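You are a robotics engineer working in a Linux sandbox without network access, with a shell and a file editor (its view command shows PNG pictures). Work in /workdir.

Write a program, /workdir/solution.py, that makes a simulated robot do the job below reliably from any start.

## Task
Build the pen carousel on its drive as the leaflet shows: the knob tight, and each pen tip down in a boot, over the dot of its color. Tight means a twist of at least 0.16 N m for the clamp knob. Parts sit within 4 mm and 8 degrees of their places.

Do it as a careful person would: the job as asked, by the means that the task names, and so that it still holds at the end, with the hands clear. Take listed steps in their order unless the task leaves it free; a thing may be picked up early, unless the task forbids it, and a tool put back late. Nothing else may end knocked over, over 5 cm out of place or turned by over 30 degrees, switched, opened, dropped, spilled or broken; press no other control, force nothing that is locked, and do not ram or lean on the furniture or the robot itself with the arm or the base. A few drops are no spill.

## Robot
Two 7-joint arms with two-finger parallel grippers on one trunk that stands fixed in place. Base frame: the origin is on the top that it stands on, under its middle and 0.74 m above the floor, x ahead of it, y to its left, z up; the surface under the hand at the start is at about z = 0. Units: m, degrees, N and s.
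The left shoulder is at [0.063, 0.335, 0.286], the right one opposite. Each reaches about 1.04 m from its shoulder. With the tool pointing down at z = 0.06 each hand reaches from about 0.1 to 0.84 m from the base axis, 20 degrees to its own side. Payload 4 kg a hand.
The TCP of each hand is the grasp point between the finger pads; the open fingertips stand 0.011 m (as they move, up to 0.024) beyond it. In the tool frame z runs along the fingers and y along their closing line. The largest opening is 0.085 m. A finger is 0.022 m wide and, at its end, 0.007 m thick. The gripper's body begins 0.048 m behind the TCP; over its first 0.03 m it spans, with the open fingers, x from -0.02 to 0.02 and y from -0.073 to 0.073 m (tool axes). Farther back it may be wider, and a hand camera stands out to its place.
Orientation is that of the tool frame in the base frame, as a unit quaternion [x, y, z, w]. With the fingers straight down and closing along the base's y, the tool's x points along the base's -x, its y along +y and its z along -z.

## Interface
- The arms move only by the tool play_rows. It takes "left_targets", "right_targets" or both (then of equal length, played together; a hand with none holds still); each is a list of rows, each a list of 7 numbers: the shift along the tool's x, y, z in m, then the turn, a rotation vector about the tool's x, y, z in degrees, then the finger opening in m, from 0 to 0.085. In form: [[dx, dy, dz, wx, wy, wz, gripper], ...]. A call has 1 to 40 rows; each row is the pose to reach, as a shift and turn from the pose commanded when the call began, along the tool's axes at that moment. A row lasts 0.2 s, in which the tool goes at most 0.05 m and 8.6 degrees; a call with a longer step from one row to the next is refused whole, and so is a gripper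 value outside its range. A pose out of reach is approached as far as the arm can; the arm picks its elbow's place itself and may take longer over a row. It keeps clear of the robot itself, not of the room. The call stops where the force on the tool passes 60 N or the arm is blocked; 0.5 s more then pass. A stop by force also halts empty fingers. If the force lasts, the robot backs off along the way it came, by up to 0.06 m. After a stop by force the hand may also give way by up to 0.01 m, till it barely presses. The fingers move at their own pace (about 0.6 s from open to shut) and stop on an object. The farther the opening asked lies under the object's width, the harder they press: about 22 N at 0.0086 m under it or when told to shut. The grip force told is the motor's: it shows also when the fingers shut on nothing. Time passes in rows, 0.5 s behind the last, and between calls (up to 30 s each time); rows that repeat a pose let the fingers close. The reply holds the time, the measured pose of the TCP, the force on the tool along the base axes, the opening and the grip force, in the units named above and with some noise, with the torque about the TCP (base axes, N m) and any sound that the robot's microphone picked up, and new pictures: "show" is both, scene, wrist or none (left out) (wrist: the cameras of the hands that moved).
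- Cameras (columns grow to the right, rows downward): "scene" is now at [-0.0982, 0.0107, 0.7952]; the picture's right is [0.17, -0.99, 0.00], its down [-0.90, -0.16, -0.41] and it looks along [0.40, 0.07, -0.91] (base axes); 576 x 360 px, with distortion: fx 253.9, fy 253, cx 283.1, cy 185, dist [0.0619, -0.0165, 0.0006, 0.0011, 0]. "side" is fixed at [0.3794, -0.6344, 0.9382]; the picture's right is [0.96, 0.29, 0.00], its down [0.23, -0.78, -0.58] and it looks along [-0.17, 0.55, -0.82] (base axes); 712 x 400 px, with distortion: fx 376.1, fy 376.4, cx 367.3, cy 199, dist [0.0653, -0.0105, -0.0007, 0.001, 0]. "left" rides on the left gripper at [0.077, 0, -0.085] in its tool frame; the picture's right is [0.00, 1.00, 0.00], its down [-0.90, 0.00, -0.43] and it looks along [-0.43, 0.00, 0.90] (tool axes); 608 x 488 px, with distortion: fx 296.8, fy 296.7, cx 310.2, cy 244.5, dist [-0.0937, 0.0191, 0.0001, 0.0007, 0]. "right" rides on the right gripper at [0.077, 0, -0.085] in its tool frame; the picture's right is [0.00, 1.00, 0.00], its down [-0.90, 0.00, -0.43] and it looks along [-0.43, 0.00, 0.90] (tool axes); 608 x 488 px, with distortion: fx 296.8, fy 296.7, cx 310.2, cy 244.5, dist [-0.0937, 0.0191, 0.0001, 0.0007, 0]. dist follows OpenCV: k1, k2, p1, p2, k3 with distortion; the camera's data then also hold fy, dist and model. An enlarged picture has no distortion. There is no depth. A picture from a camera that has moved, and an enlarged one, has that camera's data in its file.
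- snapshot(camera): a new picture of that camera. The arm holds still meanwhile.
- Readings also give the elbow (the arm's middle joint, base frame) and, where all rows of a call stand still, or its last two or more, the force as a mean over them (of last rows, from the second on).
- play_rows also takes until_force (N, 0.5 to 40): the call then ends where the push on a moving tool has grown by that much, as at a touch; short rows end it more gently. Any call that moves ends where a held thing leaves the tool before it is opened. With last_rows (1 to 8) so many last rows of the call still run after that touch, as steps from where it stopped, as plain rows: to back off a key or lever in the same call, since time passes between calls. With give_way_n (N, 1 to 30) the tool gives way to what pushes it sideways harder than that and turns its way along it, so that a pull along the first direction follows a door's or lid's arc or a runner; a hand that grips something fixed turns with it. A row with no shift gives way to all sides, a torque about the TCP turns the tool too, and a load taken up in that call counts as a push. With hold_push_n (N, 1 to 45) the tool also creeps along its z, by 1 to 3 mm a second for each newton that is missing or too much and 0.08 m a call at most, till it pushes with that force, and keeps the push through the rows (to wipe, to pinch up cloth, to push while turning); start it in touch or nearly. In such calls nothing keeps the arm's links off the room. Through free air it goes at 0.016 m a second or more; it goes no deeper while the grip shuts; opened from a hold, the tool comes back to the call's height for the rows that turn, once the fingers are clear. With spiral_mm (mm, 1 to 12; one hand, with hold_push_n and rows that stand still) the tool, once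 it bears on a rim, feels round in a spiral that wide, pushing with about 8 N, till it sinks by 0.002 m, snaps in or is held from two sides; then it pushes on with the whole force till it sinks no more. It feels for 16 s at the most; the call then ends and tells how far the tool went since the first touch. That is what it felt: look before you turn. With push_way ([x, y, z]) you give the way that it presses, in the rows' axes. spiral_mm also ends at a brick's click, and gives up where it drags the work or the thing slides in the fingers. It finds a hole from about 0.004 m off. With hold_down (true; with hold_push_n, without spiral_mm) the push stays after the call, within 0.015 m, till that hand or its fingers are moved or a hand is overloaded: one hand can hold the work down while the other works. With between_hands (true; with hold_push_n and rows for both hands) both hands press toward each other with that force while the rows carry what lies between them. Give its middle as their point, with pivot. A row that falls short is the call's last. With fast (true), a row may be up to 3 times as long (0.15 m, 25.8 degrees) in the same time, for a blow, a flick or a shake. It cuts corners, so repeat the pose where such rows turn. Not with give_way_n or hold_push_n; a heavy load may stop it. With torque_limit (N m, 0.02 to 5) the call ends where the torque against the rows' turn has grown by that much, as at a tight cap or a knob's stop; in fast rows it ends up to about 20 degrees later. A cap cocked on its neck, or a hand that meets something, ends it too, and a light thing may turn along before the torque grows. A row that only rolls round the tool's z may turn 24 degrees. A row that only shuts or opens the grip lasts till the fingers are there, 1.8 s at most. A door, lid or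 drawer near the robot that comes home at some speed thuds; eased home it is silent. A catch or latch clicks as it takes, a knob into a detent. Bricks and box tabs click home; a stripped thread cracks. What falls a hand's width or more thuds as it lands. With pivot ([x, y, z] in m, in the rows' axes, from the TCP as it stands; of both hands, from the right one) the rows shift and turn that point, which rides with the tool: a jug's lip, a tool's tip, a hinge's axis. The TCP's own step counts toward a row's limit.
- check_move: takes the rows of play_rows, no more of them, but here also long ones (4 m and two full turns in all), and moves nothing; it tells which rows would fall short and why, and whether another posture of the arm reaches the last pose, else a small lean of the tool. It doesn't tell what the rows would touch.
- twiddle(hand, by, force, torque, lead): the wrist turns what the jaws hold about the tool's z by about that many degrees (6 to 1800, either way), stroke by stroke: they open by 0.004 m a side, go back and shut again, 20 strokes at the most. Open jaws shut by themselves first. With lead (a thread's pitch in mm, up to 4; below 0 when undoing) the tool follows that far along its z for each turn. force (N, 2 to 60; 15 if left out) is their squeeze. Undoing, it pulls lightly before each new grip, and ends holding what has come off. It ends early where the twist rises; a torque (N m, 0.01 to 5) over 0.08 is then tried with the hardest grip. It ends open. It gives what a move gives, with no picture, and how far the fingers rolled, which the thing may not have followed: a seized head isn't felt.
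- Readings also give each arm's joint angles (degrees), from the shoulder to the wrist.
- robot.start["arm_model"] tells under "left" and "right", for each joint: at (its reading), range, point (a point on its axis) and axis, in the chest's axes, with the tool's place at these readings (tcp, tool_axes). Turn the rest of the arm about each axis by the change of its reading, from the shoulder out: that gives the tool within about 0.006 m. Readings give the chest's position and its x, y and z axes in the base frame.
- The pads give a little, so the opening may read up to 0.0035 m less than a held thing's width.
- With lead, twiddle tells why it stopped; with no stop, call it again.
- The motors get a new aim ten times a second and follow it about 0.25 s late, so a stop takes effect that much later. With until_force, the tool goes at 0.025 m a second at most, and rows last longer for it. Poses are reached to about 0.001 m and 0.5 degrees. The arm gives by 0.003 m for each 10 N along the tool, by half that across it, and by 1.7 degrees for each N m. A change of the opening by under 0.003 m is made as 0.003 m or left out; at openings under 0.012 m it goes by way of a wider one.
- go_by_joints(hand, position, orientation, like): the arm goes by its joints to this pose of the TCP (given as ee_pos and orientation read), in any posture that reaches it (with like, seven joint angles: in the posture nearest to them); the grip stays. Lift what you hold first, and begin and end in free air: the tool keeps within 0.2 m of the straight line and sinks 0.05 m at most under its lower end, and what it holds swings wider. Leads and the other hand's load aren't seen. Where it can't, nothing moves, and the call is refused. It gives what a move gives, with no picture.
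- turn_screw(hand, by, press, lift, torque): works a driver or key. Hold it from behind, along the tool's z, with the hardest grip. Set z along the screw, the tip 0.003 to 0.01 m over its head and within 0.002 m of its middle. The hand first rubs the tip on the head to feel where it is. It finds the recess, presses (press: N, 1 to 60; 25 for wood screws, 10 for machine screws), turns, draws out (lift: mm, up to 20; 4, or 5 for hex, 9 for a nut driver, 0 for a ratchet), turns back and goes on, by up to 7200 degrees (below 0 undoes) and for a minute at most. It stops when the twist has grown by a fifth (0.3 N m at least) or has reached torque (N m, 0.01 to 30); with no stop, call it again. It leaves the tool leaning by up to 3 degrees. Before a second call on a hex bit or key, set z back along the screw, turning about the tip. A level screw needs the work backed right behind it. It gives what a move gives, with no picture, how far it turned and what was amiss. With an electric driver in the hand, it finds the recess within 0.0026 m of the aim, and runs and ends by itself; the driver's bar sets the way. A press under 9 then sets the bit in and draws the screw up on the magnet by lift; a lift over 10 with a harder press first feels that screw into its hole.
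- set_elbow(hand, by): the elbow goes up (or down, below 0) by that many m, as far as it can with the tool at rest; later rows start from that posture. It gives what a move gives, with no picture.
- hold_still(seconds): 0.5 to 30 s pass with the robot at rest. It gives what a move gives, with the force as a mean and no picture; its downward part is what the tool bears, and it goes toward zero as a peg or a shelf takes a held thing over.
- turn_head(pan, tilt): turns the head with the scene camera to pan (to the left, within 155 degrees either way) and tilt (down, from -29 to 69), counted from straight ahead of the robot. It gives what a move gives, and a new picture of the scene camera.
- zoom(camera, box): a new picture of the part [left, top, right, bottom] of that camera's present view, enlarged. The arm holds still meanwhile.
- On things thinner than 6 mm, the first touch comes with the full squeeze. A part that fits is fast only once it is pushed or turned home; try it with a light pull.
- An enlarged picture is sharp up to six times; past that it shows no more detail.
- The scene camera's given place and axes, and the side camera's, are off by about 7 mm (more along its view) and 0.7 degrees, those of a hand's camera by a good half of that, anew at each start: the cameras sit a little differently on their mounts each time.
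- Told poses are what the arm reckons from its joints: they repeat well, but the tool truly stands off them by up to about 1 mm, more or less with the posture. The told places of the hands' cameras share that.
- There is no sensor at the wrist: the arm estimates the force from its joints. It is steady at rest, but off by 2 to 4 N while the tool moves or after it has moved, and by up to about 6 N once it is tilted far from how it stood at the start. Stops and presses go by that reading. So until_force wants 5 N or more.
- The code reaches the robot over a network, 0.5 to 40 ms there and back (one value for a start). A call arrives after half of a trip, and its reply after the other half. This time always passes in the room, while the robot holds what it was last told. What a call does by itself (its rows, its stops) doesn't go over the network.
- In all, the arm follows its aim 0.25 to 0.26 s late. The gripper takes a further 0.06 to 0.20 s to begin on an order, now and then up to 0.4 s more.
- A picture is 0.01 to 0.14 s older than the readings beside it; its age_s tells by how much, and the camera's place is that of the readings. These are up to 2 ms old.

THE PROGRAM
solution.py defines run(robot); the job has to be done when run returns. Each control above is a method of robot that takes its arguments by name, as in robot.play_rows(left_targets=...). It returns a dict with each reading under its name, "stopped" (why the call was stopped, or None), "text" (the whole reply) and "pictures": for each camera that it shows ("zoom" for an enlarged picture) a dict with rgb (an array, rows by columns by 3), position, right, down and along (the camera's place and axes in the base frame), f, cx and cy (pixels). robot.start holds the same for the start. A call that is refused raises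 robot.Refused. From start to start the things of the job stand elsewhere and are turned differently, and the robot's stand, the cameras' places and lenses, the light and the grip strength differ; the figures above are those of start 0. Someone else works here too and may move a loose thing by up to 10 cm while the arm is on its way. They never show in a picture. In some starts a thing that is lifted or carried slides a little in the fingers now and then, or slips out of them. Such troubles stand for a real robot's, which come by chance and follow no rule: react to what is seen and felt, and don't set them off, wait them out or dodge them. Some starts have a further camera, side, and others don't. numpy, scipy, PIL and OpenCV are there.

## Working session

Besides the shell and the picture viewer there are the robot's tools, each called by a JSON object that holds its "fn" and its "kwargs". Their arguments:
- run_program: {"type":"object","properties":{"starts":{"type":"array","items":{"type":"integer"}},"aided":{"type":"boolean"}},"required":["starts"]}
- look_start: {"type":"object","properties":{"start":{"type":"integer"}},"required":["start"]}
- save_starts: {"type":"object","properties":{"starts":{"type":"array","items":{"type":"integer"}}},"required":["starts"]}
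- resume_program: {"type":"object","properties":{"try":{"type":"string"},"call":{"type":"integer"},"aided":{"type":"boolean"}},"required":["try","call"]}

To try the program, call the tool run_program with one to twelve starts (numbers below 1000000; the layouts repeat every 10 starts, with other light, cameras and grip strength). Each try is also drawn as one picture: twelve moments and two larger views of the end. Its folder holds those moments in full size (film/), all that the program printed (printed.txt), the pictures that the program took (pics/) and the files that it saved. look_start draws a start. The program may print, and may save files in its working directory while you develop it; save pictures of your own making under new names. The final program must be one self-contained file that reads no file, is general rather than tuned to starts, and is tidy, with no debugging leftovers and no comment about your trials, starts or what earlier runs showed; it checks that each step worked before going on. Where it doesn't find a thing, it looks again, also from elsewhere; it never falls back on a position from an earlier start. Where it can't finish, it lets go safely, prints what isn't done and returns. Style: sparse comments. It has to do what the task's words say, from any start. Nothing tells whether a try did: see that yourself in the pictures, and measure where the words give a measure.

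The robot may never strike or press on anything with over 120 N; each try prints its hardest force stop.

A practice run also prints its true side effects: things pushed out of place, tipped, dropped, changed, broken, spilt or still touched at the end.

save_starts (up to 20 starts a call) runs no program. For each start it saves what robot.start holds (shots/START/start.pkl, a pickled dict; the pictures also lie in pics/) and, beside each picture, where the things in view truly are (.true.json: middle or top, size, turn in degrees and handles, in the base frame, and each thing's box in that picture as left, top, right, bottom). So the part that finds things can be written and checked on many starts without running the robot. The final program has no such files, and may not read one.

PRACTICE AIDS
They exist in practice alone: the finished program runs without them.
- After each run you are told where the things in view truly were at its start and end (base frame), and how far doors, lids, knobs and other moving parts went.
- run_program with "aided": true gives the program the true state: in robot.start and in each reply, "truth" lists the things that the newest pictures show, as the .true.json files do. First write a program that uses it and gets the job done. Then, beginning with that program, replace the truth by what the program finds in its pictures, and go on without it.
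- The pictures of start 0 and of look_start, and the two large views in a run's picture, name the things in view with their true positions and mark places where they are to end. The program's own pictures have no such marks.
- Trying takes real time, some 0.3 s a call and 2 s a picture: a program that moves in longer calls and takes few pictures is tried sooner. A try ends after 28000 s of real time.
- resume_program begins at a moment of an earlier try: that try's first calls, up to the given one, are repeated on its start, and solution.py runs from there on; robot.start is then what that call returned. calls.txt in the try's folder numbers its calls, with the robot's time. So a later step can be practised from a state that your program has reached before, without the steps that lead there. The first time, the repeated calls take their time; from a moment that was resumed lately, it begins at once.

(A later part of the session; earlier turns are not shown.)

```bash
cd /workdir && cat src/c_view.py src/e_arm.py
```

```text
DRIVE_TOP, DOT_RING, DOT_RADIUS = 0.0263, 0.067, 0.0075
HIDDEN = 9.0


def patch(centre, half, step):
    """Points of a level square, indexed by x and y."""
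    line = np.arange(-round(half / step), round(half / step) + 1) * step
    return np.stack(np.meshgrid(line, line, [0.0], indexing="ij"), -1)[:, :, 0] + centre


def sample(image, pixels, border=0):
    flat = np.asarray(pixels, np.float32).reshape(-1, pixels.shape[-2], 2)
    values = cv2.remap(image, flat, None, cv2.INTER_LINEAR, borderValue=(border,) * 4)
    return values.reshape(pixels.shape[:-1] + image.shape[2:])


class View:
    """An enlarged picture of a hand camera; mount corrects the told place of the camera."""

    def __init__(self, picture, offset, mount, hand):
        self.rgb = np.asarray(picture["rgb"], np.float32)
        told = np.array([picture[key] for key in ("right", "down", "along")]).T
        self.told = picture["position"] - offset, Rotation.from_matrix(told).as_matrix()
        self.focal, self.middle = picture["f"], np.array([picture["cx"], picture["cy"]])
        self.hand = hand
        self.soft = cv2.GaussianBlur(np.sqrt(self.rgb + 6), (0, 0), 1.0)
        self.grain = max(float(np.median(np.linalg.norm(self.soft[2:] - self.soft[:-2], axis=-1))), 0.04)
        self.correct(mount)

    def correct(self, mount):
        place, axes = self.told
        self.place, self.axes = place + axes @ mount[:3], axes @ Rotation.from_rotvec(mount[3:]).as_matrix()

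    def depth(self, points):
        return np.maximum((points - self.place) @ self.axes[:, 2], 1e-3)

    def pixel(self, points):
        return (points - self.place) @ self.axes[:, :2] * (self.focal / self.depth(points))[..., None] + self.middle

    def ground(self, pixels, z):
        rays = (np.asarray(pixels) - self.middle) / self.focal @ self.axes[:, :2].T + self.axes[:, 2]
        return self.place + rays * ((z - self.place[2]) / np.minimum(rays[..., 2:], -0.05))

    def at(self, image, points, border=0):
        return sample(image, self.pixel(points), border)

    def cover(self, solids=()):
        """For each pixel the top of the hand or of the highest of these convex sets of points there, else -1."""
        tops = np.full(self.rgb.shape[:2], -1, np.float32)
        for points in sorted(solids, key=lambda points: points[:, 2].max()):
            points = points[self.depth(points) > 0.03]
            if len(points) > 2:
                outline = cv2.convexHull(np.round(np.clip(self.pixel(points), -1e4, 1e4)).astype(np.int32))
                cv2.fillConvexPoly(tops, outline, float(points[:, 2].max()))
        balls = self.hand[self.depth(self.hand[:, :3]) > 0.08]
        for pixel, radius in zip(self.pixel(balls[:, :3]), (balls[:, 3] + 0.0015) / self.depth(balls[:, :3])):
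            cv2.circle(tops, tuple(np.round(pixel).astype(int).tolist()), int(radius * self.focal), HIDDEN, -1)
        return tops


def dot_places(drive):
    """The dots of a drive at (x, y, z, yaw)."""
    return drive[:3] + DOT_RING * heading(drive[3] + 45 * np.arange(8))


def spot_drive(view):
    """The likeliest ring of eight dots on a white plate, and how clear it is."""
    step = 0.0015
    points = patch(view.ground(np.array(view.rgb.shape[1::-1]) / 2, DRIVE_TOP), min(0.24, 110 / view.focal), step)
    pale = view.at(view.rgb.min(2), points)
    radius = np.linalg.norm(patch(0, 0.012, step), axis=-1)
    core, rim = [cv2.filter2D(pale, -1, (k / k.sum()).astype(np.float32))
                 for k in (radius < 0.0055, (radius > 0.0085) & (radius < 0.0115))]
    dot = np.clip((rim - core) / (rim + 20), 0, 0.5)
    best = (0.0, None)
    for yaw in np.arange(-22.5, 22.5, 2.5):
        shifts = np.round(DOT_RING / step * heading(yaw + 45 * np.arange(8))[:, :2]).astype(int)
        score = np.sort([np.roll(dot, tuple(-s), (0, 1)) for s in shifts], 0)[:3].mean(0)
        cell = np.unravel_index(score.argmax(), score.shape)
        if score[cell] > best[0]:
            best = float(score[cell]), np.append(points[cell], yaw)
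    return best


def find_dots(view, drive):
    """Number, pixel, colour and the plate's colour for each dot that shows whole."""
    found = []
    for k, place in enumerate(dot_places(drive)):
        points = patch(place, 0.016, 0.00025)
        rgb = view.at(view.rgb, points)
        pale = cv2.GaussianBlur(rgb.min(2), (0, 0), 1.5)
        white, dark = np.percentile(pale, 70), np.median(pale[52:77, 52:77])
        labels = ndimage.label(pale < (white + dark) / 2)[0]
        inside = labels == labels[64, 64]
        if not labels[64, 64] or dark > 0.75 * white:
            continue
        middle = points[inside].mean(0)
        radius = np.linalg.norm(points - middle, axis=-1)
        size = math.sqrt(inside.sum() / math.pi) * 0.00025
        if abs(size - DOT_RADIUS) < 0.0007 and radius[inside].max() < size + 0.0007:
            plate = np.median(rgb[(radius > 0.009) & (radius < 0.011)], 0)
            found.append((k, view.pixel(middle), np.median(rgb[radius < 0.005], 0), plate))
    return found


def calibrate(views, drive):
    """Fits the drive's pose and the camera's mount to the dots in several views; also gives these and the error."""
    def pose(x):
        return np.array([x[0], x[1], DRIVE_TOP, x[2]])

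    def errors(x):
        misses = [x[3:] / 0.08]
        for view, found in dots:
            view.correct(x[3:])
            places = dot_places(pose(x))[[dot[0] for dot in found]]
            off = view.pixel(places) - [dot[1] for dot in found]
            misses.append((off * view.depth(places)[:, None] / view.focal).ravel() * 1000)
        return np.concatenate(misses)

    x = np.r_[drive[[0, 1, 3]], np.zeros(6)]
    guesses = [np.append(spot[:3], x[2] + wrap(spot[3] - x[2], 45)) if score > 0.25 else drive
               for score, spot in map(spot_drive, views)]
    for _ in range(2):
        dots = [(view, found) for view, found in zip(views, map(find_dots, views, guesses)) if len(found) >= 4]
        fit = least_squares(errors, x, x_scale=[1, 1, 500] + [1] * 6, loss="soft_l1", f_scale=0.5)
        x, guesses = fit.x, [pose(fit.x)] * len(views)
        for view in views:
            view.correct(x[3:])
    return pose(x), x[3:], [dot for _, found in dots for dot in found], float(np.sqrt(np.mean(fit.fun ** 2)))


def chroma(rgb):
    """Log colour ratios as complex numbers: the angle is the hue."""
    red, green, blue = np.moveaxis(np.log(rgb + 3), -1, 0)
    return red - green + 1j * (blue - green)


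def ramp(value, start, end):
    return np.clip((value - start) / (end - start), 0, 1).astype(np.float32)


def mismatch(colour, others):
    """How unlike a colour is to each of the others, all relative to the mat's brightness."""
    a, b = chroma(60 * np.asarray(colour)), chroma(60 * np.asarray(others))
    hue = np.abs(np.angle(a / (b + 1e-6))) * np.minimum(np.minimum(np.abs(a), np.abs(b)), 1)
    brightness = np.log((np.max(colour) + 0.15) / (np.max(others, -1) + 0.15))
    return np.sqrt((1.5 * hue) ** 2 + (0.4 * (np.abs(a) - np.abs(b))) ** 2 + (0.5 * brightness) ** 2)


def tint_of(tone, brightness):
    """A unit vector of the hue's cosine and sine, darkness and paleness."""
    vivid, pale = ramp(np.abs(tone + 0.05 - 0.13j), 0.33, 0.6), ramp(brightness, 0.85, 1.35)
    hue = np.angle(tone)
    return unit(np.stack([vivid * np.cos(hue), vivid * np.sin(hue), (1 - vivid) * (1 - pale), (1 - vivid) * pale], -1))


class Palette:
    """How one camera shows the drive's plate, its dots and the mat."""

    def __init__(self, survey, dots):
        plate = np.median([dot[3] / dot[3].mean() for dot in dots if dot[3].max() < 250] or [np.ones(3)], 0)
        self.balance = (1 / plate).astype(np.float32)
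        pixels = chroma(np.array([view.rgb[::8, ::8] for view in survey]) * self.balance)
        self.mat = complex(np.median(pixels.real), np.median(pixels.imag))
        self.dots = 2.6 * np.array([np.median([dot[2] / dot[3] for dot in dots if dot[0] == k], 0) for k in range(8)])

    def read(self, view):
        """Adds to a view how far each pixel is mat, its colour relative to the mat's brightness, and its tint."""
        rgb = cv2.GaussianBlur(view.rgb, (0, 0), max(0.8, view.focal / 900)) * self.balance
        tone = chroma(rgb)
        along = tone / self.mat
        plain = (np.abs(along.real - 1) < 0.6) & (np.abs(along.imag) < 0.3)
        small = cv2.resize(np.dstack([plain, plain * along.real, plain * rgb.mean(2)]).astype(np.float32), (38, 30),
                           interpolation=cv2.INTER_AREA)
        small = cv2.GaussianBlur(small, (0, 0), view.focal / 300) + 0.02 * small.mean((0, 1)) + [1e-5, 1e-5, 8e-4]
        local = cv2.resize(small[..., 1:] / small[..., :1], rgb.shape[1::-1])
        level = along.real / local[..., 0]
        view.mat = ramp(level, 0.3, 0.65) * ramp(level, 2.0, 1.55) * ramp(np.abs(along.imag), 0.7, 0.35)
        view.dots, view.relative = self.dots, (rgb / local[..., 1:]).astype(np.float32)
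        view.wood = ramp(np.cos(np.angle(tone) + 0.85), 0.7, 0.85) * ramp(np.abs(tone), 0.15, 0.25)
        view.tint = (tint_of(tone, view.relative.mean(2)) * (1 - view.mat)[..., None]).astype(np.float32)


class Trouble(Exception):
    """A step that didn't work and has to be tried anew."""


class Arm:
    def __init__(self, robot, name, room):
        self.robot, self.name, self.room = robot, name, room
        self.kinematics = Kinematics(robot.start["arm_model"][name], np.array(robot.start["chest position"]))
        self.shoulder = self.kinematics.shoulder
        self.side = np.sign(self.shoulder[1])
        self.other = self.load = self.palette = None
        self.mount, self.offset, self.failed = np.zeros(6), np.zeros(3), []
        self.read(robot.start)
        self.aim, self.at_rest = (self.p, self.axes), self.bulk()
        self.opening = min(self.width, 0.085)

    def read(self, reply):
        self.p = reply[self.name + "_ee_pos"] - self.offset
        self.axes = Rotation.from_quat(reply[self.name + "_orientation"]).as_matrix()
        self.q = np.array(reply[self.name + "_joint angles"], float)
        self.width, self.squeeze = reply[self.name + "_width"], reply[self.name + "_finger_force"]
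        self.force = np.array(reply[self.name + "_ft_force"], float)
        self.stopped = reply.get("stopped")
        if self.stopped:
            self.aim = self.p, self.axes
        return reply

    def link_balls(self, q):
        """The forearm's balls, then the upper arm's."""
        elbow, wrist, _, _ = self.kinematics.forward(q)
        points = [wrist + t * (elbow - wrist) for t in (0, 0.25, 0.5, 0.75, 1)]
        points += [elbow + t * (self.shoulder - elbow) for t in (0.25, 0.5, 0.75)]
        radii = np.broadcast_to([0.065, 0.055, 0.055, 0.055, 0.07, 0.06, 0.06, 0.06], wrist.shape[:-1] + (8,))
        return np.concatenate([np.stack(points, -2), radii[..., None]], -1)

    def bulk(self):
        hand = np.vstack([hand_balls(0.085)[-13:], [0, 0, 0, 0.06]])
        return np.vstack([self.link_balls(self.q), posed(hand, self.p, self.axes)])

    def arm_gaps(self, q):
        """Distance of the links and the gripper's body from the room and from the other arm at rest."""
        rest = self.other.at_rest
        _, _, p, axes = self.kinematics.forward(q)
        links = self.link_balls(q)
        balls = np.concatenate([links, posed(np.vstack([hand_balls(0.04)[-7:], [0, 0, -0.03, 0.07]]), p, axes)], -2)
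        between = np.linalg.norm(balls[..., None, :3] - rest[:, :3], axis=-1) - balls[..., 3:] - rest[:, 3]
        return np.concatenate([self.room.gaps(links[..., :6, :]), between.min(-1) - 0.01, links[..., :1, 2] - 0.09], -1)

    def posture(self, p, axes):
        """For each path (poses along the last axis) the best joint angles, and a merit that is below 0 if none will do."""
        swivels = np.array([0.0, -20, 20, -40, 40, -60, 60]).reshape((-1,) + (1,) * (p.ndim - 1))
        q, room = self.kinematics.inverse(p + 0 * swivels[..., None], axes, swivels)
        ease = ((room - [8, 6, 8, 1, 8, 5, 10]) / [20, 15, 20, 6, 20, 10, 25]).min(-1)
        ease = np.minimum(ease, np.minimum(np.abs(q[..., 5]) - 4, q[..., 3] - 25) / 12)
        merit = np.where(np.abs(np.diff(q, axis=-2, prepend=q[..., :1, :])).max(-1) < 40, np.minimum(ease, 1), -1).min(-1)
        able = merit > 0
        merit[able] = np.minimum(merit[able], self.arm_gaps(q[able]).min((-1, -2)) / 0.03)
        merit = np.where(merit > 0, merit * (1 - np.abs(swivels[..., 0]) / 200), -1)
        best = merit.argmax(0)[None]
        return np.take_along_axis(q, best[..., None, None], 0)[0], merit.max(0)

    def all_gaps(self, q):
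        _, _, p, axes = self.kinematics.forward(q)
        balls = hand_balls(max(self.width, self.opening))
        balls = posed(balls if self.load is None else np.vstack([balls, self.load.balls()]), p, axes)
        return np.hstack([np.minimum(self.room.gaps(balls), balls[..., 2] - balls[..., 3]), self.arm_gaps(q)])

    def passable(self, start, end):
        """Whether turning all joints evenly from start to end is free, and tame enough for go_by_joints."""
        q = np.linspace(start, end, int(np.abs(end - start).max() / 3) + 8)
        p = self.kinematics.forward(q)[2]
        way = p[-1] - p[0]
        along = np.clip((p - p[0]) @ way / (way @ way + 1e-9), 0, 1)
        astray = np.linalg.norm(p - p[0] - along[:, None] * way, axis=1).max()
        if astray > 0.17 or p[:, 2].min() < min(p[0, 2], p[-1, 2]) - 0.035:
            return False
        gaps = self.all_gaps(q)
        at_ends = np.minimum(gaps[0], gaps[-1])
        return bool((gaps >= np.minimum(at_ends - 0.3 * np.abs(at_ends) - 0.001, 0.02)).all())

    def waypoints(self, goal):
        """Postures over both ends, between them, and in the open in front of the shoulder."""
        _, _, ends, frames = self.kinematics.forward(np.array([self.q, goal]))
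        turn = Rotation.from_matrix(frames[0].T @ frames[1]).as_rotvec()
        poses = [(ends[0] + t * (ends[1] - ends[0]) + rise * UP, frames[0] @ Rotation.from_rotvec(t * turn).as_matrix())
                 for t in (0, 0.25, 0.5, 0.75, 1) for rise in (0.06, 0.15)]
        poses += [(at_height(self.shoulder, 0.3) + 0.33 * heading(way), tool_axes(way + spin))
                  for way in self.side * np.array([-60, -30, 0]) for spin in range(-150, 151, 50)]
        q, merit = self.posture(*(np.array(column)[:, None] for column in zip(*poses)))
        return q[merit > 0, 0]

    def detours(self, goal):
        """Postures strewn round the direct way."""
        chance = np.random.default_rng(0)
        q = self.q + np.clip(chance.uniform(-0.2, 1.2, (400, 1)), 0, 1) * (goal - self.q) + chance.normal(0, 15, (400, 7))
        low, high = self.kinematics.range.T
        return q[((q > low + 5) & (q < high - 5)).all(1) & (self.kinematics.forward(q)[3][:, 2, 2] < -0.3)]

    def travel(self, p, axes, goal):
        """Goes by the joints to a pose with the posture goal, over waypoints where needed."""
        for sources in ([self.waypoints], [self.waypoints, self.detours]):
            stops = np.vstack([source(goal) for source in sources])
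            stops = stops[self.all_gaps(stops).min(1) > 0.012][:100] if len(stops) else stops
            if self.follow_route(np.vstack([self.q, goal, stops]), (p, axes)):
                return
        raise Trouble("the %s arm has no free way" % self.name)

    def follow_route(self, nodes, end):
        """Takes the shortest free route from the first posture to the second; False if there is none."""
        cost = np.abs(nodes[:, None] - nodes).max(-1) + 25
        here, checked = 0, set()
        while here != 1:
            route = [here]
            following = dijkstra(cost, indices=1, directed=False, return_predecessors=True)[1]
            while route[-1] != 1:
                route.append(following[route[-1]])
                if route[-1] < 0:
                    return False
            legs = [leg for leg in zip(route, route[1:]) if leg not in checked]
            barred = next((leg for leg in legs if not self.passable(*nodes[list(leg)])), None)
            checked.update(legs[:legs.index(barred)] if barred else legs)
            if not barred:
                pose = end if route[1] == 1 else self.kinematics.forward(nodes[route[1]])[2:]
                if self.swing(*pose, nodes[route[1]]):
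                    here = route[1]
                    continue
                barred = here, route[1]
            cost[barred] = cost[barred[::-1]] = 0
        return True

    def swing(self, p, axes, like):
        self.aim, before = (p, axes), self.aim
        try:
            self.read(self.robot.go_by_joints(hand=self.name, position=(p + self.offset).tolist(), like=like.tolist(),
                                              orientation=Rotation.from_matrix(axes).as_quat().tolist()))
        except self.robot.Refused:
            self.aim = before
            return False
        if self.stopped:
            raise Trouble(self.stopped)
        return True

    def go_to(self, poses):
        """Travels to the handiest of these poses; False if none can be reached."""
        p, axes = np.array([p for p, _ in poses]), np.array([axes for _, axes in poses])
        q, merit = self.posture(p[:, None], axes[:, None])
        free = (merit > 0) & (self.room.gaps(posed(hand_balls(self.opening), p, axes)).min(-1) > 0.01)
        best = np.argmax(np.where(free, merit - np.abs(q[:, 0] - self.q).max(-1) / 300, -9))
        if free[best]:
            self.travel(p[best], axes[best], q[best, 0])
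        return bool(free[best])

    def move(self, p, axes=None, step=0.045, opening=None, **options):
        """A straight move; returns why it stopped, or None."""
        start, frame = self.aim
        axes = frame if axes is None else axes
        self.opening = self.opening if opening is None else opening
        whole = np.r_[frame.T @ (p - start), Rotation.from_matrix(frame.T @ axes).as_rotvec(degrees=True)]
        count = math.ceil(max(np.linalg.norm(whole[:3]) / step, np.linalg.norm(whole[3:]) / 8, 1))
        rows = [[*(whole * k).tolist(), float(self.opening)] for k in np.linspace(0, 1, min(count, 40) + 1)[1:]]
        self.aim = np.array(p), axes
        self.read(self.robot.play_rows(**{self.name + "_targets": rows}, **options))
        return self.stopped

    def lower(self, p):
        """Feels its way down to p; gives how far above it the tool ended."""
        self.move(p, step=0.005, until_force=10)
        return self.p[2] - p[2]

    def shun(self, plan):
        self.failed.append(plan.q[1])

    def check_load(self):
        if self.stopped or self.squeeze < 2:
            raise Trouble(self.stopped or "the %s slipped out" % self.load.kind)

    def grip(self, opening):
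        return self.move(self.aim[0], opening=opening)

    def zoom(self, box):
        picture = self.robot.zoom(camera=self.name, box=[int(round(v)) for v in box])["pictures"]["zoom"]
        view = View(picture, self.offset, self.mount, posed(hand_balls(self.width), self.p, self.axes))
        if self.palette:
            self.palette.read(view)
        return view

    def look(self, target, radius):
        """An enlarged picture of a ball of that radius."""
        lens = self.robot.start["pictures"][self.name]
        size = np.array(lens["rgb"].shape[1::-1])
        sight = LENS_AXES @ (self.axes.T @ (target - self.p) - LENS) - self.mount[:3]
        ahead = max(sight[2], 0.03)
        middle = np.array([lens["cx"], lens["cy"]]) + lens["f"] * sight[:2] / ahead
        half = size / size[1] * np.clip(lens["f"] * radius / ahead, size[1] / 12, size[1] / 2)
        middle = np.clip(middle, half, size - half)
        return self.zoom([*(middle - half), *(middle + half)])
```

```bash
cd /workdir && cat src/d_parts.py
```

```text
SOCKETS = 42 * heading(45 * np.arange(8))[:, :2]
# A part is made of frusta (x, y, low, low radius, high, high radius) in mm, from the middle of its bottom.
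SHAPES = {name: np.array(frusta) / 1000 for name, frusta in {
    "wheel": [(0, 0, 0, 55, 4, 55), (0, 0, 4, 14, 24, 14)] + [(x, y, 4, 10.5, 12, 10.5) for x, y in SOCKETS],
    "boot": [(0, 0, 0, 7.6, 18.7, 7.9)],
    "sleeve": [(0, 0, 0, 12.5, 17, 12.5)],
    "guide": [(0, 0, 0, 33, 4, 33), (0, 0, 4, 14, 20, 14)] + [(x, y, 0, 11, 5, 11) for x, y in SOCKETS],
    "knob": [(0, 0, 0, 7.5, 12, 7.5), (0, 0, 12, 14.6, 24, 14.6)],
    "pen": [(0, 0, 0, 0.6, 11.7, 3.1), (0, 0, 11.7, 3.1, 16.7, 6), (0, 0, 16.7, 6, 33, 6), (0, 0, 33, 8.2, 36, 8.2),
            (0, 0, 36, 6, 55, 6)]}.items()}
# Further sharp rims (x, y, height, radius) in mm.
RIMS = {"boot": [(0, 0, 17.7, 4.8)], "sleeve": [(0, 0, 17, 8.9)], "guide": [(x, y, 5, 7.3) for x, y in SOCKETS]}
TINTS = {kind: unit(np.array(tint)) for kind, tint in {
    "wheel": (-0.1, 0.4, 1, 0), "boot": (1, -0.12, 0, 0), "sleeve": (0, 0, 0.3, 1), "guide": (0, 0, 0, 1),
    "knob": (-0.1, 0.4, 1, 0)}.items()}
ROUND = heading(np.arange(0, 360, 7.5))
COLLAR, UNSURE = 0.0345, 0.35


def lying(way):
    """Axes of a part whose top points along a bearing."""
    return rot("z", way) @ rot("y", 90)


class Part:
    def __init__(self, kind, p, axes, dot=None):
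        self.kind, self.p, self.axes, self.dot = kind, np.array(p, float), axes, dot
        self.shape = SHAPES[kind]
        self.height, self.radius, self.large = self.shape[:, 4].max(), self.shape[:, 3].max(), kind in ("wheel", "guide")
        self.score, self.support, self.fitted, self.unlike = 1.0, 0.0, False, None

    def along(self, distance):
        return self.p + distance * self.axes[:, 2]

    @property
    def middle(self):
        """The middle of the part; of a pen, that of its coloured barrel."""
        return self.along(COLLAR if self.kind == "pen" else self.height / 2)

    @property
    def upright(self):
        return self.axes[2, 2] > 0.9

    def place(self, points):
        return self.p + points @ self.axes.T

    def solids(self):
        """The two rims of each thin slice."""
        slices = []
        for x, y, low, r, high, s in self.shape:
            rims = np.linspace([x, y, low] + r * ROUND, [x, y, high] + s * ROUND, math.ceil((high - low) / 0.006) + 1)
            slices += [self.place(np.vstack(pair)) for pair in zip(rims, rims[1:])]
        return slices

    def blocks(self):
        flat = math.hypot(*self.axes[:2, 2])
        prisms = []
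        for x, y, low, r, high, s in self.shape:
            a, b = self.place(np.array([[x, y, low], [x, y, high]]))
            radius = max(r, s) if flat < 0.7 else (r + s) / 2
            top = max(a[2], b[2]) + radius * flat
            half, rounding = (apart(a, b) / 2, radius * (flat > 0.7)), radius * (flat <= 0.7)
            prisms.append(block((a + b) / 2, top, rounding, half, bearing(b - a)))
        return prisms

    def balls(self):
        balls = [(x, y, z, max(r, s)) for x, y, low, r, high, s in self.shape if r < 0.03
                 for z in np.linspace(low, high, 5)[1::2]]
        return np.column_stack([self.place(np.array(balls)[:, :3]), np.array(balls)[:, 3]])

    def core(self, share=0.6):
        """Points within the part's coloured body, at that share of its radius."""
        return self.place(np.array([[x, y, z] + share * min(r, s) * way for x, y, low, r, high, s in self.shape if r > 0.001
                                    for z in np.linspace(low + 0.001, high - 0.001, int((high - low) / 0.006) + 1)
                                    for way in ROUND[::8]]))

    def overlaps(self, other):
        return apart(self.middle, other.middle) < 0.11 and any(
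            (outside(prism, b.core()) <= 0).any() for a, b in ((self, other), (other, self)) for prism in a.blocks())

    def moved(self, p, axes):
        """The part carried along with a frame."""
        part = copy.copy(self)
        part.p, part.axes = p + axes @ self.p, axes @ self.axes
        return part

    def within(self, p, axes):
        """The part as seen from a frame."""
        return self.moved(-axes.T @ p, axes.T)

    def turned(self, axes, middle):
        """The part with these axes and that middle."""
        turn = axes @ self.axes.T
        return self.moved(middle - turn @ self.middle, turn)

    def flipped(self):
        return self.turned(self.axes @ rot("x", 180), self.middle)


def ring(radius, near, far, count=16, centre=(0, 0)):
    """Template points (x, y, height on the near side, height on the far side) in mm."""
    return [(centre[0] + x, centre[1] + y, near, far) for x, y, _ in radius * heading(np.arange(count) * 360 / count)]


def strip(xs, ys, z):
    return [(x, y, z, z) for x in xs for y in ys]


# Kind, its points of one colour, those round them, and turns to try.
TEMPLATES = [
    ("wheel", ring(50, 2, 4) + ring(28, 4, 4, 8), ring(61, 0, 4, 24), [0]),
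    ("guide", ring(28, 4, 4) + [p for c in SOCKETS for p in ring(8.7, 5, 5, 4, c)], ring(57, 0, 5, 24) + ring(42, 2, 2, 8),
     np.arange(0, 45, 5)),
    ("pen", strip(np.linspace(-11, 25, 10), (-3.5, 0, 3.5), 8.5) + strip([7], (-6.5, 6.5), 8.5),
     strip((-15, -9, -3, 1, 14, 20, 25), (-9.5, 9.5), 8.5) + strip((-24, -19, 31, 33), (-4, 0, 4), 8.5), np.arange(0, 360, 12)),
    ("knob", ring(12, 11, 24) + ring(6, 24, 24, 6), ring(18.5, 6, 24), [0]),
    ("sleeve", ring(10.7, 17, 17), ring(15.5, 0, 17) + ring(5, 17, 17, 8), [0]),
    ("boot", ring(6.3, 3, 19, 8) + ring(6.7, 19, 19, 8), ring(11, 0, 19), [0])]


def template_points(view, centres, points, turn):
    points = np.array(points) / 1000
    offsets = points[:, :2] @ rot("z", turn)[:2, :2].T
    far = (centres[:, :2] - view.place[:2]) @ offsets.T > 0
    return centres[:, None] + np.dstack([np.broadcast_to(offsets, far.shape + (2,)), np.where(far, points[:, 3], points[:, 2])])


def match(view, seen, centres, kind, inner, outer, turn):
    """How well the template fits at each centre: one colour within, and others, mostly mat, round it."""
    pixels = [view.pixel(template_points(view, centres, points, turn)) for points in (inner, outer)]
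    shown = [sample(seen, where) for where in pixels]
    tints = [sample(view.tint, where) for where in pixels]
    own = unit((tints[0] * shown[0][..., None]).sum(1))
    within, around = [(np.clip(np.einsum("ijk,ik->ij", t, own), 0, 1) * s).sum(1) / (s.sum(1) + 1e-6)
                      for t, s in zip(tints, shown)]
    on_mat = (sample(view.mat, pixels[1]) * shown[1]).sum(1) / (shown[1].sum(1) + 1e-6)
    score = within - around - 0.4 * (1 - shown[0].mean(1)) - 0.15 * (1 - shown[1].mean(1)) - np.maximum(0.45 - on_mat, 0) * 2
    if kind == "pen":
        tip = view.pixel(template_points(view, centres, strip((-23, -20.5, -18), [0], 7), turn))
        metal = np.maximum(1 - sample(view.mat, tip), 0.6 * (1 - sample(seen, tip)))
        return score - 0.25 * (1 - metal.mean(1))
    return score - 2 * np.maximum(0.8 - own @ TINTS[kind], 0)


def detect(view, cover, prisms, kinds=SHAPES):
    """Possible parts in their usual poses on the mat, outside these blocks."""
    seen = (cover < 0).astype(np.float32)
    points = patch(view.ground(np.array(view.rgb.shape[1::-1]) / 2, 0), min(0.28, 150 / view.focal), 0.0015)
    free = np.all([outside(prism, points) > 0.002 for prism in prisms], 0)
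    solid = view.at((1 - view.mat) * seen, points + 0.008 * UP)
    bulk = ndimage.uniform_filter(solid, 31)
    near = ndimage.binary_closing(solid > 0.5, iterations=7) & (bulk < 0.85)
    lattice = np.indices(solid.shape)
    found = []
    for kind, inner, outer, turns in TEMPLATES:
        model = Part(kind, 0.0082 * UP - 0.0275 * heading(0), lying(0)) if kind == "pen" else Part(kind, 0 * UP, np.eye(3))
        if model.large:
            cells = np.argwhere(free & (bulk > 0.75) & (ndimage.uniform_filter(solid, 85) < 0.85) & (lattice % 2 == 0).all(0))
        else:
            cells = np.argwhere(free & near & ((lattice.sum(0) % 2 == 0) | (len(turns) == 1)))
        if kind not in kinds or not len(cells):
            continue
        centres = points[tuple(cells.T)]
        scores = np.array([match(view, seen, centres, kind, inner, outer, turn) for turn in turns])
        best = scores.max(0)
        while best.max() > 0.62:
            i = best.argmax()
            found.append(model.moved(centres[i], rot("z", turns[scores[:, i].argmax()])))
            found[-1].score = best[i]
            best[np.linalg.norm(centres - centres[i], axis=1) < 1.3 * model.radius] = 0
    return found


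def edges(view, part):
    """Points and directions of the part's edges that it doesn't hide itself."""
    eye = part.axes.T @ (view.place - part.p)
    points, ways, owners = [], [], []

    def add(places, directions, owner):
        points.append(places)
        ways.append(np.broadcast_to(directions, places.shape))
        owners.extend([owner] * len(places))

    def add_rim(x, y, z, radius, owner):
        angles = np.linspace(0, 360, int(min(radius, 0.03) * 4000) + 4, endpoint=False)
        add([x, y, z] + radius * heading(angles), heading(angles + 90), owner)

    for i, (x, y, low, r, high, s) in enumerate(part.shape):
        add_rim(x, y, low, r, i)
        add_rim(x, y, high, s, i)
        toward = eye - [x, y, low]
        spread = math.degrees(math.acos(np.clip((r + (s - r) / (high - low) * toward[2]) / math.hypot(*toward[:2]), -1, 1)))
        for way in heading(bearing(toward) + np.array([-spread, spread])) if spread > 45 else []:
            a, b = [x, y, low] + r * way, [x, y, high] + s * way
            add(np.linspace(a, b, int((high - low) / 0.0012) + 2)[1:-1], unit(b - a), i)
    for x, y, z, radius in np.reshape(RIMS.get(part.kind, []), (-1, 4)) / 1000 if eye[2] > abs(eye[0]) + abs(eye[1]) else []:
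        add_rim(x, y, z, radius, -1)
    for angle in (0, 90, 180, 270) if part.large else []:
        side = heading(angle + 90)
        add(part.height * UP + 0.00615 * heading(angle) + np.linspace(-0.005, 0.005, 9)[:, None] * side, side, -1)
    points, ways, owners = np.vstack(points), np.vstack(ways), np.array(owners)
    rays = points[:, None] + unit(eye - points)[:, None] * np.array([0, 0.5, 1, 2, 4, 7, 11, 16, 22, 30])[:, None] / 1000
    hidden = np.zeros(len(points), bool)
    for i, (x, y, low, r, high, s) in enumerate(part.shape):
        z = rays[..., 2]
        radius = r + (s - r) * np.clip((z - low) / (high - low), 0, 1)
        depth = np.minimum(radius - np.hypot(rays[..., 0] - x, rays[..., 1] - y), np.minimum(z - low, high - z))
        hidden |= (owners >= 0) & ((depth > 0.0001).any(1) | ((depth[:, 0] > -0.0001) & (owners != i)))
    return part.place(points[~hidden]), ways[~hidden] @ part.axes.T


def edge_profiles(view, cover, points, ways, steps):
    """The points that show, their normals in the picture, and the edge strength at these steps along them."""
    shown = view.at(cover, points[None], HIDDEN)[0] < points[:, 2] + 0.0015
    points, ways = points[shown], ways[shown]
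    if len(points) < 12:
        return points, None, None
    pixels = view.pixel(points)
    tangents = unit(view.pixel(points + 1e-4 * ways) - pixels)
    normals = tangents[:, ::-1] * [1, -1]
    lines = pixels[:, None] + normals[:, None] * steps[:, None]
    slope = sum(sample(view.soft, lines + (normals + k * tangents)[:, None])
                - sample(view.soft, lines + (k * tangents - normals)[:, None]) for k in (-1.5, 0, 1.5))
    clear = sample(cover, lines, HIDDEN) < points[:, 2:] + 0.0015
    return points, normals, np.linalg.norm(slope, axis=-1) / (3 * view.grain) * clear


def fit_edges(sights, model, shifts, turns, pivot, reaches=(0.004, 0.002, 0.001, 0.0007)):
    """The shift and turn that lay a model's edges on those in the sights, and the share of them that agree.

    A sight is a view with its cover; model gives the edges for a view, shift and turn."""
    p, axes, support = np.zeros(3), np.eye(3), 0.0
    scales = [view.focal / view.depth(pivot) for view, _ in sights]
    pixel = 1 / np.mean(scales)
    for reach in np.maximum(reaches, 3 * pixel):
        steps, centre = np.linspace(-reach, reach, 33), p + axes @ pivot
        slopes, strength = [], []
        for (view, cover), scale in zip(sights, scales):
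            points, normals, profiles = edge_profiles(view, cover, *model(view, p, axes), steps * scale)
            if profiles is not None:
                motions = [np.broadcast_to(v, points.shape) for v in shifts] + [np.cross(w, points - centre) for w in turns]
                slopes.append(((view.pixel(points + 1e-4 * np.array(motions)) - view.pixel(points)) * normals).sum(2).T
                              / (1e-4 * scale))
                strength.append(profiles)
        if not slopes:
            return p, axes, 0.0
        slopes, strength = np.vstack(slopes), np.vstack(strength)
        peaks = (strength >= ndimage.maximum_filter1d(strength, 3, axis=1)) * strength ** 2 / (strength ** 2 + 16)
        peaks[:, [0, -1]] = 0
        x, stiff = np.zeros(slopes.shape[1]), np.diag([0.01] * len(shifts) + [2e-5] * len(turns))
        for width in reach * np.array([0.7, 0.5, 0.35, 0.25, 0.2, 0.2]):
            weights = peaks * np.exp(-0.5 * ((steps - (slopes @ x)[:, None]) / max(width, 0.8 * pixel)) ** 2)
            weights /= weights.sum(1, keepdims=True) + 0.1
            x = np.linalg.solve(slopes.T * weights.sum(1) @ slopes + stiff, slopes.T @ weights @ steps)
        turn = Rotation.from_rotvec(x[len(shifts):] @ np.reshape(turns, (-1, 3))).as_matrix()
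        p, axes = centre + x[:len(shifts)] @ np.array(shifts) + turn @ (p - centre), turn @ axes
        near = np.abs(steps - (slopes @ x)[:, None]) < max(0.0005, 1.1 * pixel)
        support = float((peaks * near).max(1).mean())
    return p, axes, support


def fit_part(sights, part, shifts, turns=(), **options):
    p, axes, support = fit_edges(sights, lambda view, *pose: edges(view, part.moved(*pose)), shifts, turns, part.middle, **options)
    part = part.moved(p, axes)
    part.support = support
    return part


def turned_to_fit(view, cover, part):
    """A wheel or guide turned so that its sockets and its square hole lie on those in the picture."""
    def strength(angle):
        points, ways = edges(view, Part(part.kind, part.p, part.axes @ rot("z", angle)))
        off_axis = np.abs(np.linalg.norm(np.cross(points - part.p, part.axes[:, 2]), axis=1) - 0.042) < 0.0112
        profiles = edge_profiles(view, cover, points[off_axis], ways[off_axis], np.linspace(-1.5, 1.5, 7))[2]
        return 0 if profiles is None else np.minimum(profiles.max(1), 6).mean()

    angle = max(np.arange(0, 45, 1.5), key=strength)
    round_hole = [part.place(part.height * UP + 0.0072 * heading(angle + a + np.arange(0, 360, 90))) for a in (0, 45)]
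    flats, corners = [view.at(view.rgb, points[None]).mean() for points in round_hole]
    return part.turned(part.axes @ rot("z", angle + 45 * (flats < corners)), part.middle)


def refine(sights, part):
    """A resting part, shifted and turned level until it fits its edges."""
    level = np.eye(3)[:2]
    if abs(part.axes[2, 2]) < 0.9:
        return fit_part(sights, part, level, [UP, unit(np.cross(UP, part.axes[:, 2]))] if part.kind == "pen" else [UP])
    if not part.large:
        return fit_part(sights, part, level)
    part = turned_to_fit(*sights[0], fit_part(sights, part, level, reaches=(0.004, 0.002)))
    return fit_part(sights, part, level, [UP], reaches=(0.002, 0.001, 0.0007))


def openness(sights, boot):
    """Above 0 where the boot's top shows a hole or its bottom shows none, below 0 for the reverse."""
    votes = 0.0
    for view, _ in sights:
        facing = unit(view.place - boot.middle) @ boot.axes[:, 2]
        end = boot.height * (facing > 0) * UP
        hole, wall = [np.median(view.at(view.rgb, boot.place(end + r * ROUND)[None])[..., 0]) + 3 for r in (0.0025, 0.0062)]
        votes += facing ** 3 * np.clip(4 * (0.75 - hole / wall), -1, 1)
    return votes


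def unlike_dots(sights, pen):
    """How unlike the pen's barrel is to each dot."""
    unlike = []
    for view, cover in sights:
        aside = unit(np.cross(pen.axes[:, 2], view.place - pen.middle))
        points = pen.along(np.linspace(0.019, 0.052, 24)[:, None])[:, None] + np.outer([-0.003, 0, 0.003], aside)
        shown = view.at(cover, points, HIDDEN) < points[..., 2]
        unlike += [mismatch(np.median(view.at(view.relative, points)[shown], 0), view.dots)] if shown.any() else []
    return np.mean(unlike or [np.ones(8)], 0)


def locate(sights, likeness, part, spot, guesses):
    """A part near a spot, however it lies, from views of several sides with their maps of its colour; or None."""
    step, bulk = 0.002, 0.4 * part.radius
    grid = patch(at_height(spot, 0), 0.085, step)[:, :, None] + np.arange(-0.01, 0.125, step)[:, None] * UP
    volume = np.mean([np.where(view.at(cover, grid, HIDDEN) > grid[..., 2] + 0.002, UNSURE, view.at(like, grid))
                      for (view, cover), like in zip(sights, likeness)], 0) * (grid[..., 2] >= 0)

    def agreement(points):
        cells = np.round((points - grid[0, 0, 0]) / step).astype(int)
        return volume.ravel()[np.ravel_multi_index(np.moveaxis(cells, -1, 0), volume.shape, "clip")].mean(-1)

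    centres = grid.reshape(-1, 3)[np.argsort(-ndimage.gaussian_filter(volume, bulk / step).ravel())[:750:3]]
    frames = rot("z", 137.508 * np.arange(400)) @ rot("y", np.degrees(np.arccos(np.linspace(1, -1, 400))))
    skin = (part.core(0.85) - part.middle) @ part.axes
    scores = np.array([agreement(centres[:, None] + skin @ frame.T) for frame in frames])
    guesses = list(guesses)
    for _ in range(8 if part.large else 20):
        i, j = np.unravel_index(scores.argmax(), scores.shape)
        guesses.append(part.turned(frames[i], centres[j]))
        scores[np.ix_(frames[:, :, 2] @ frames[i, :, 2] > 0.92, np.linalg.norm(centres - centres[j], axis=1) < 2.5 * bulk)] = 0
    fits = []
    for guess in guesses:
        guess = fit_part(sights, guess, np.eye(3), guess.axes.T[:2], reaches=(0.005, 0.003, 0.002))
        guess = turned_to_fit(*sights[0], guess) if part.large else guess
        fits.append(fit_part(sights, guess, np.eye(3), guess.axes.T[:2 + part.large], reaches=(0.002, 0.001, 0.0007)))
        fits[-1].score = agreement(fits[-1].core(0.85))
    best = max(fits, key=lambda fit: fit.support + fit.score)
    print("   locate", part.kind, best.middle, best.axes[:, 2].round(2), "support %.2f colour %.2f" % (best.support, best.score), "open %.2f" % openness(sights, best))  # DEV
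    if best.support < 0.5 or best.score < 0.58:
        return None
    wrong_way = {"boot": openness(sights, best) < 0, "sleeve": best.axes[2, 2] < 0}.get(part.kind)
    return best.flipped() if wrong_way else best


def pick_out(candidates):
    """The best candidates that don't overlap; a large part outweighs the small ones that it explains."""
    bonus = {"wheel": 0.3, "guide": 0.3, "pen": 0.12, "knob": 0.1}
    parts = []
    for part in sorted(candidates, key=lambda c: -c.score - bonus.get(c.kind, 0)):
        if not any(part.overlaps(other) for other in parts):
            parts.append(part)
    return parts
```

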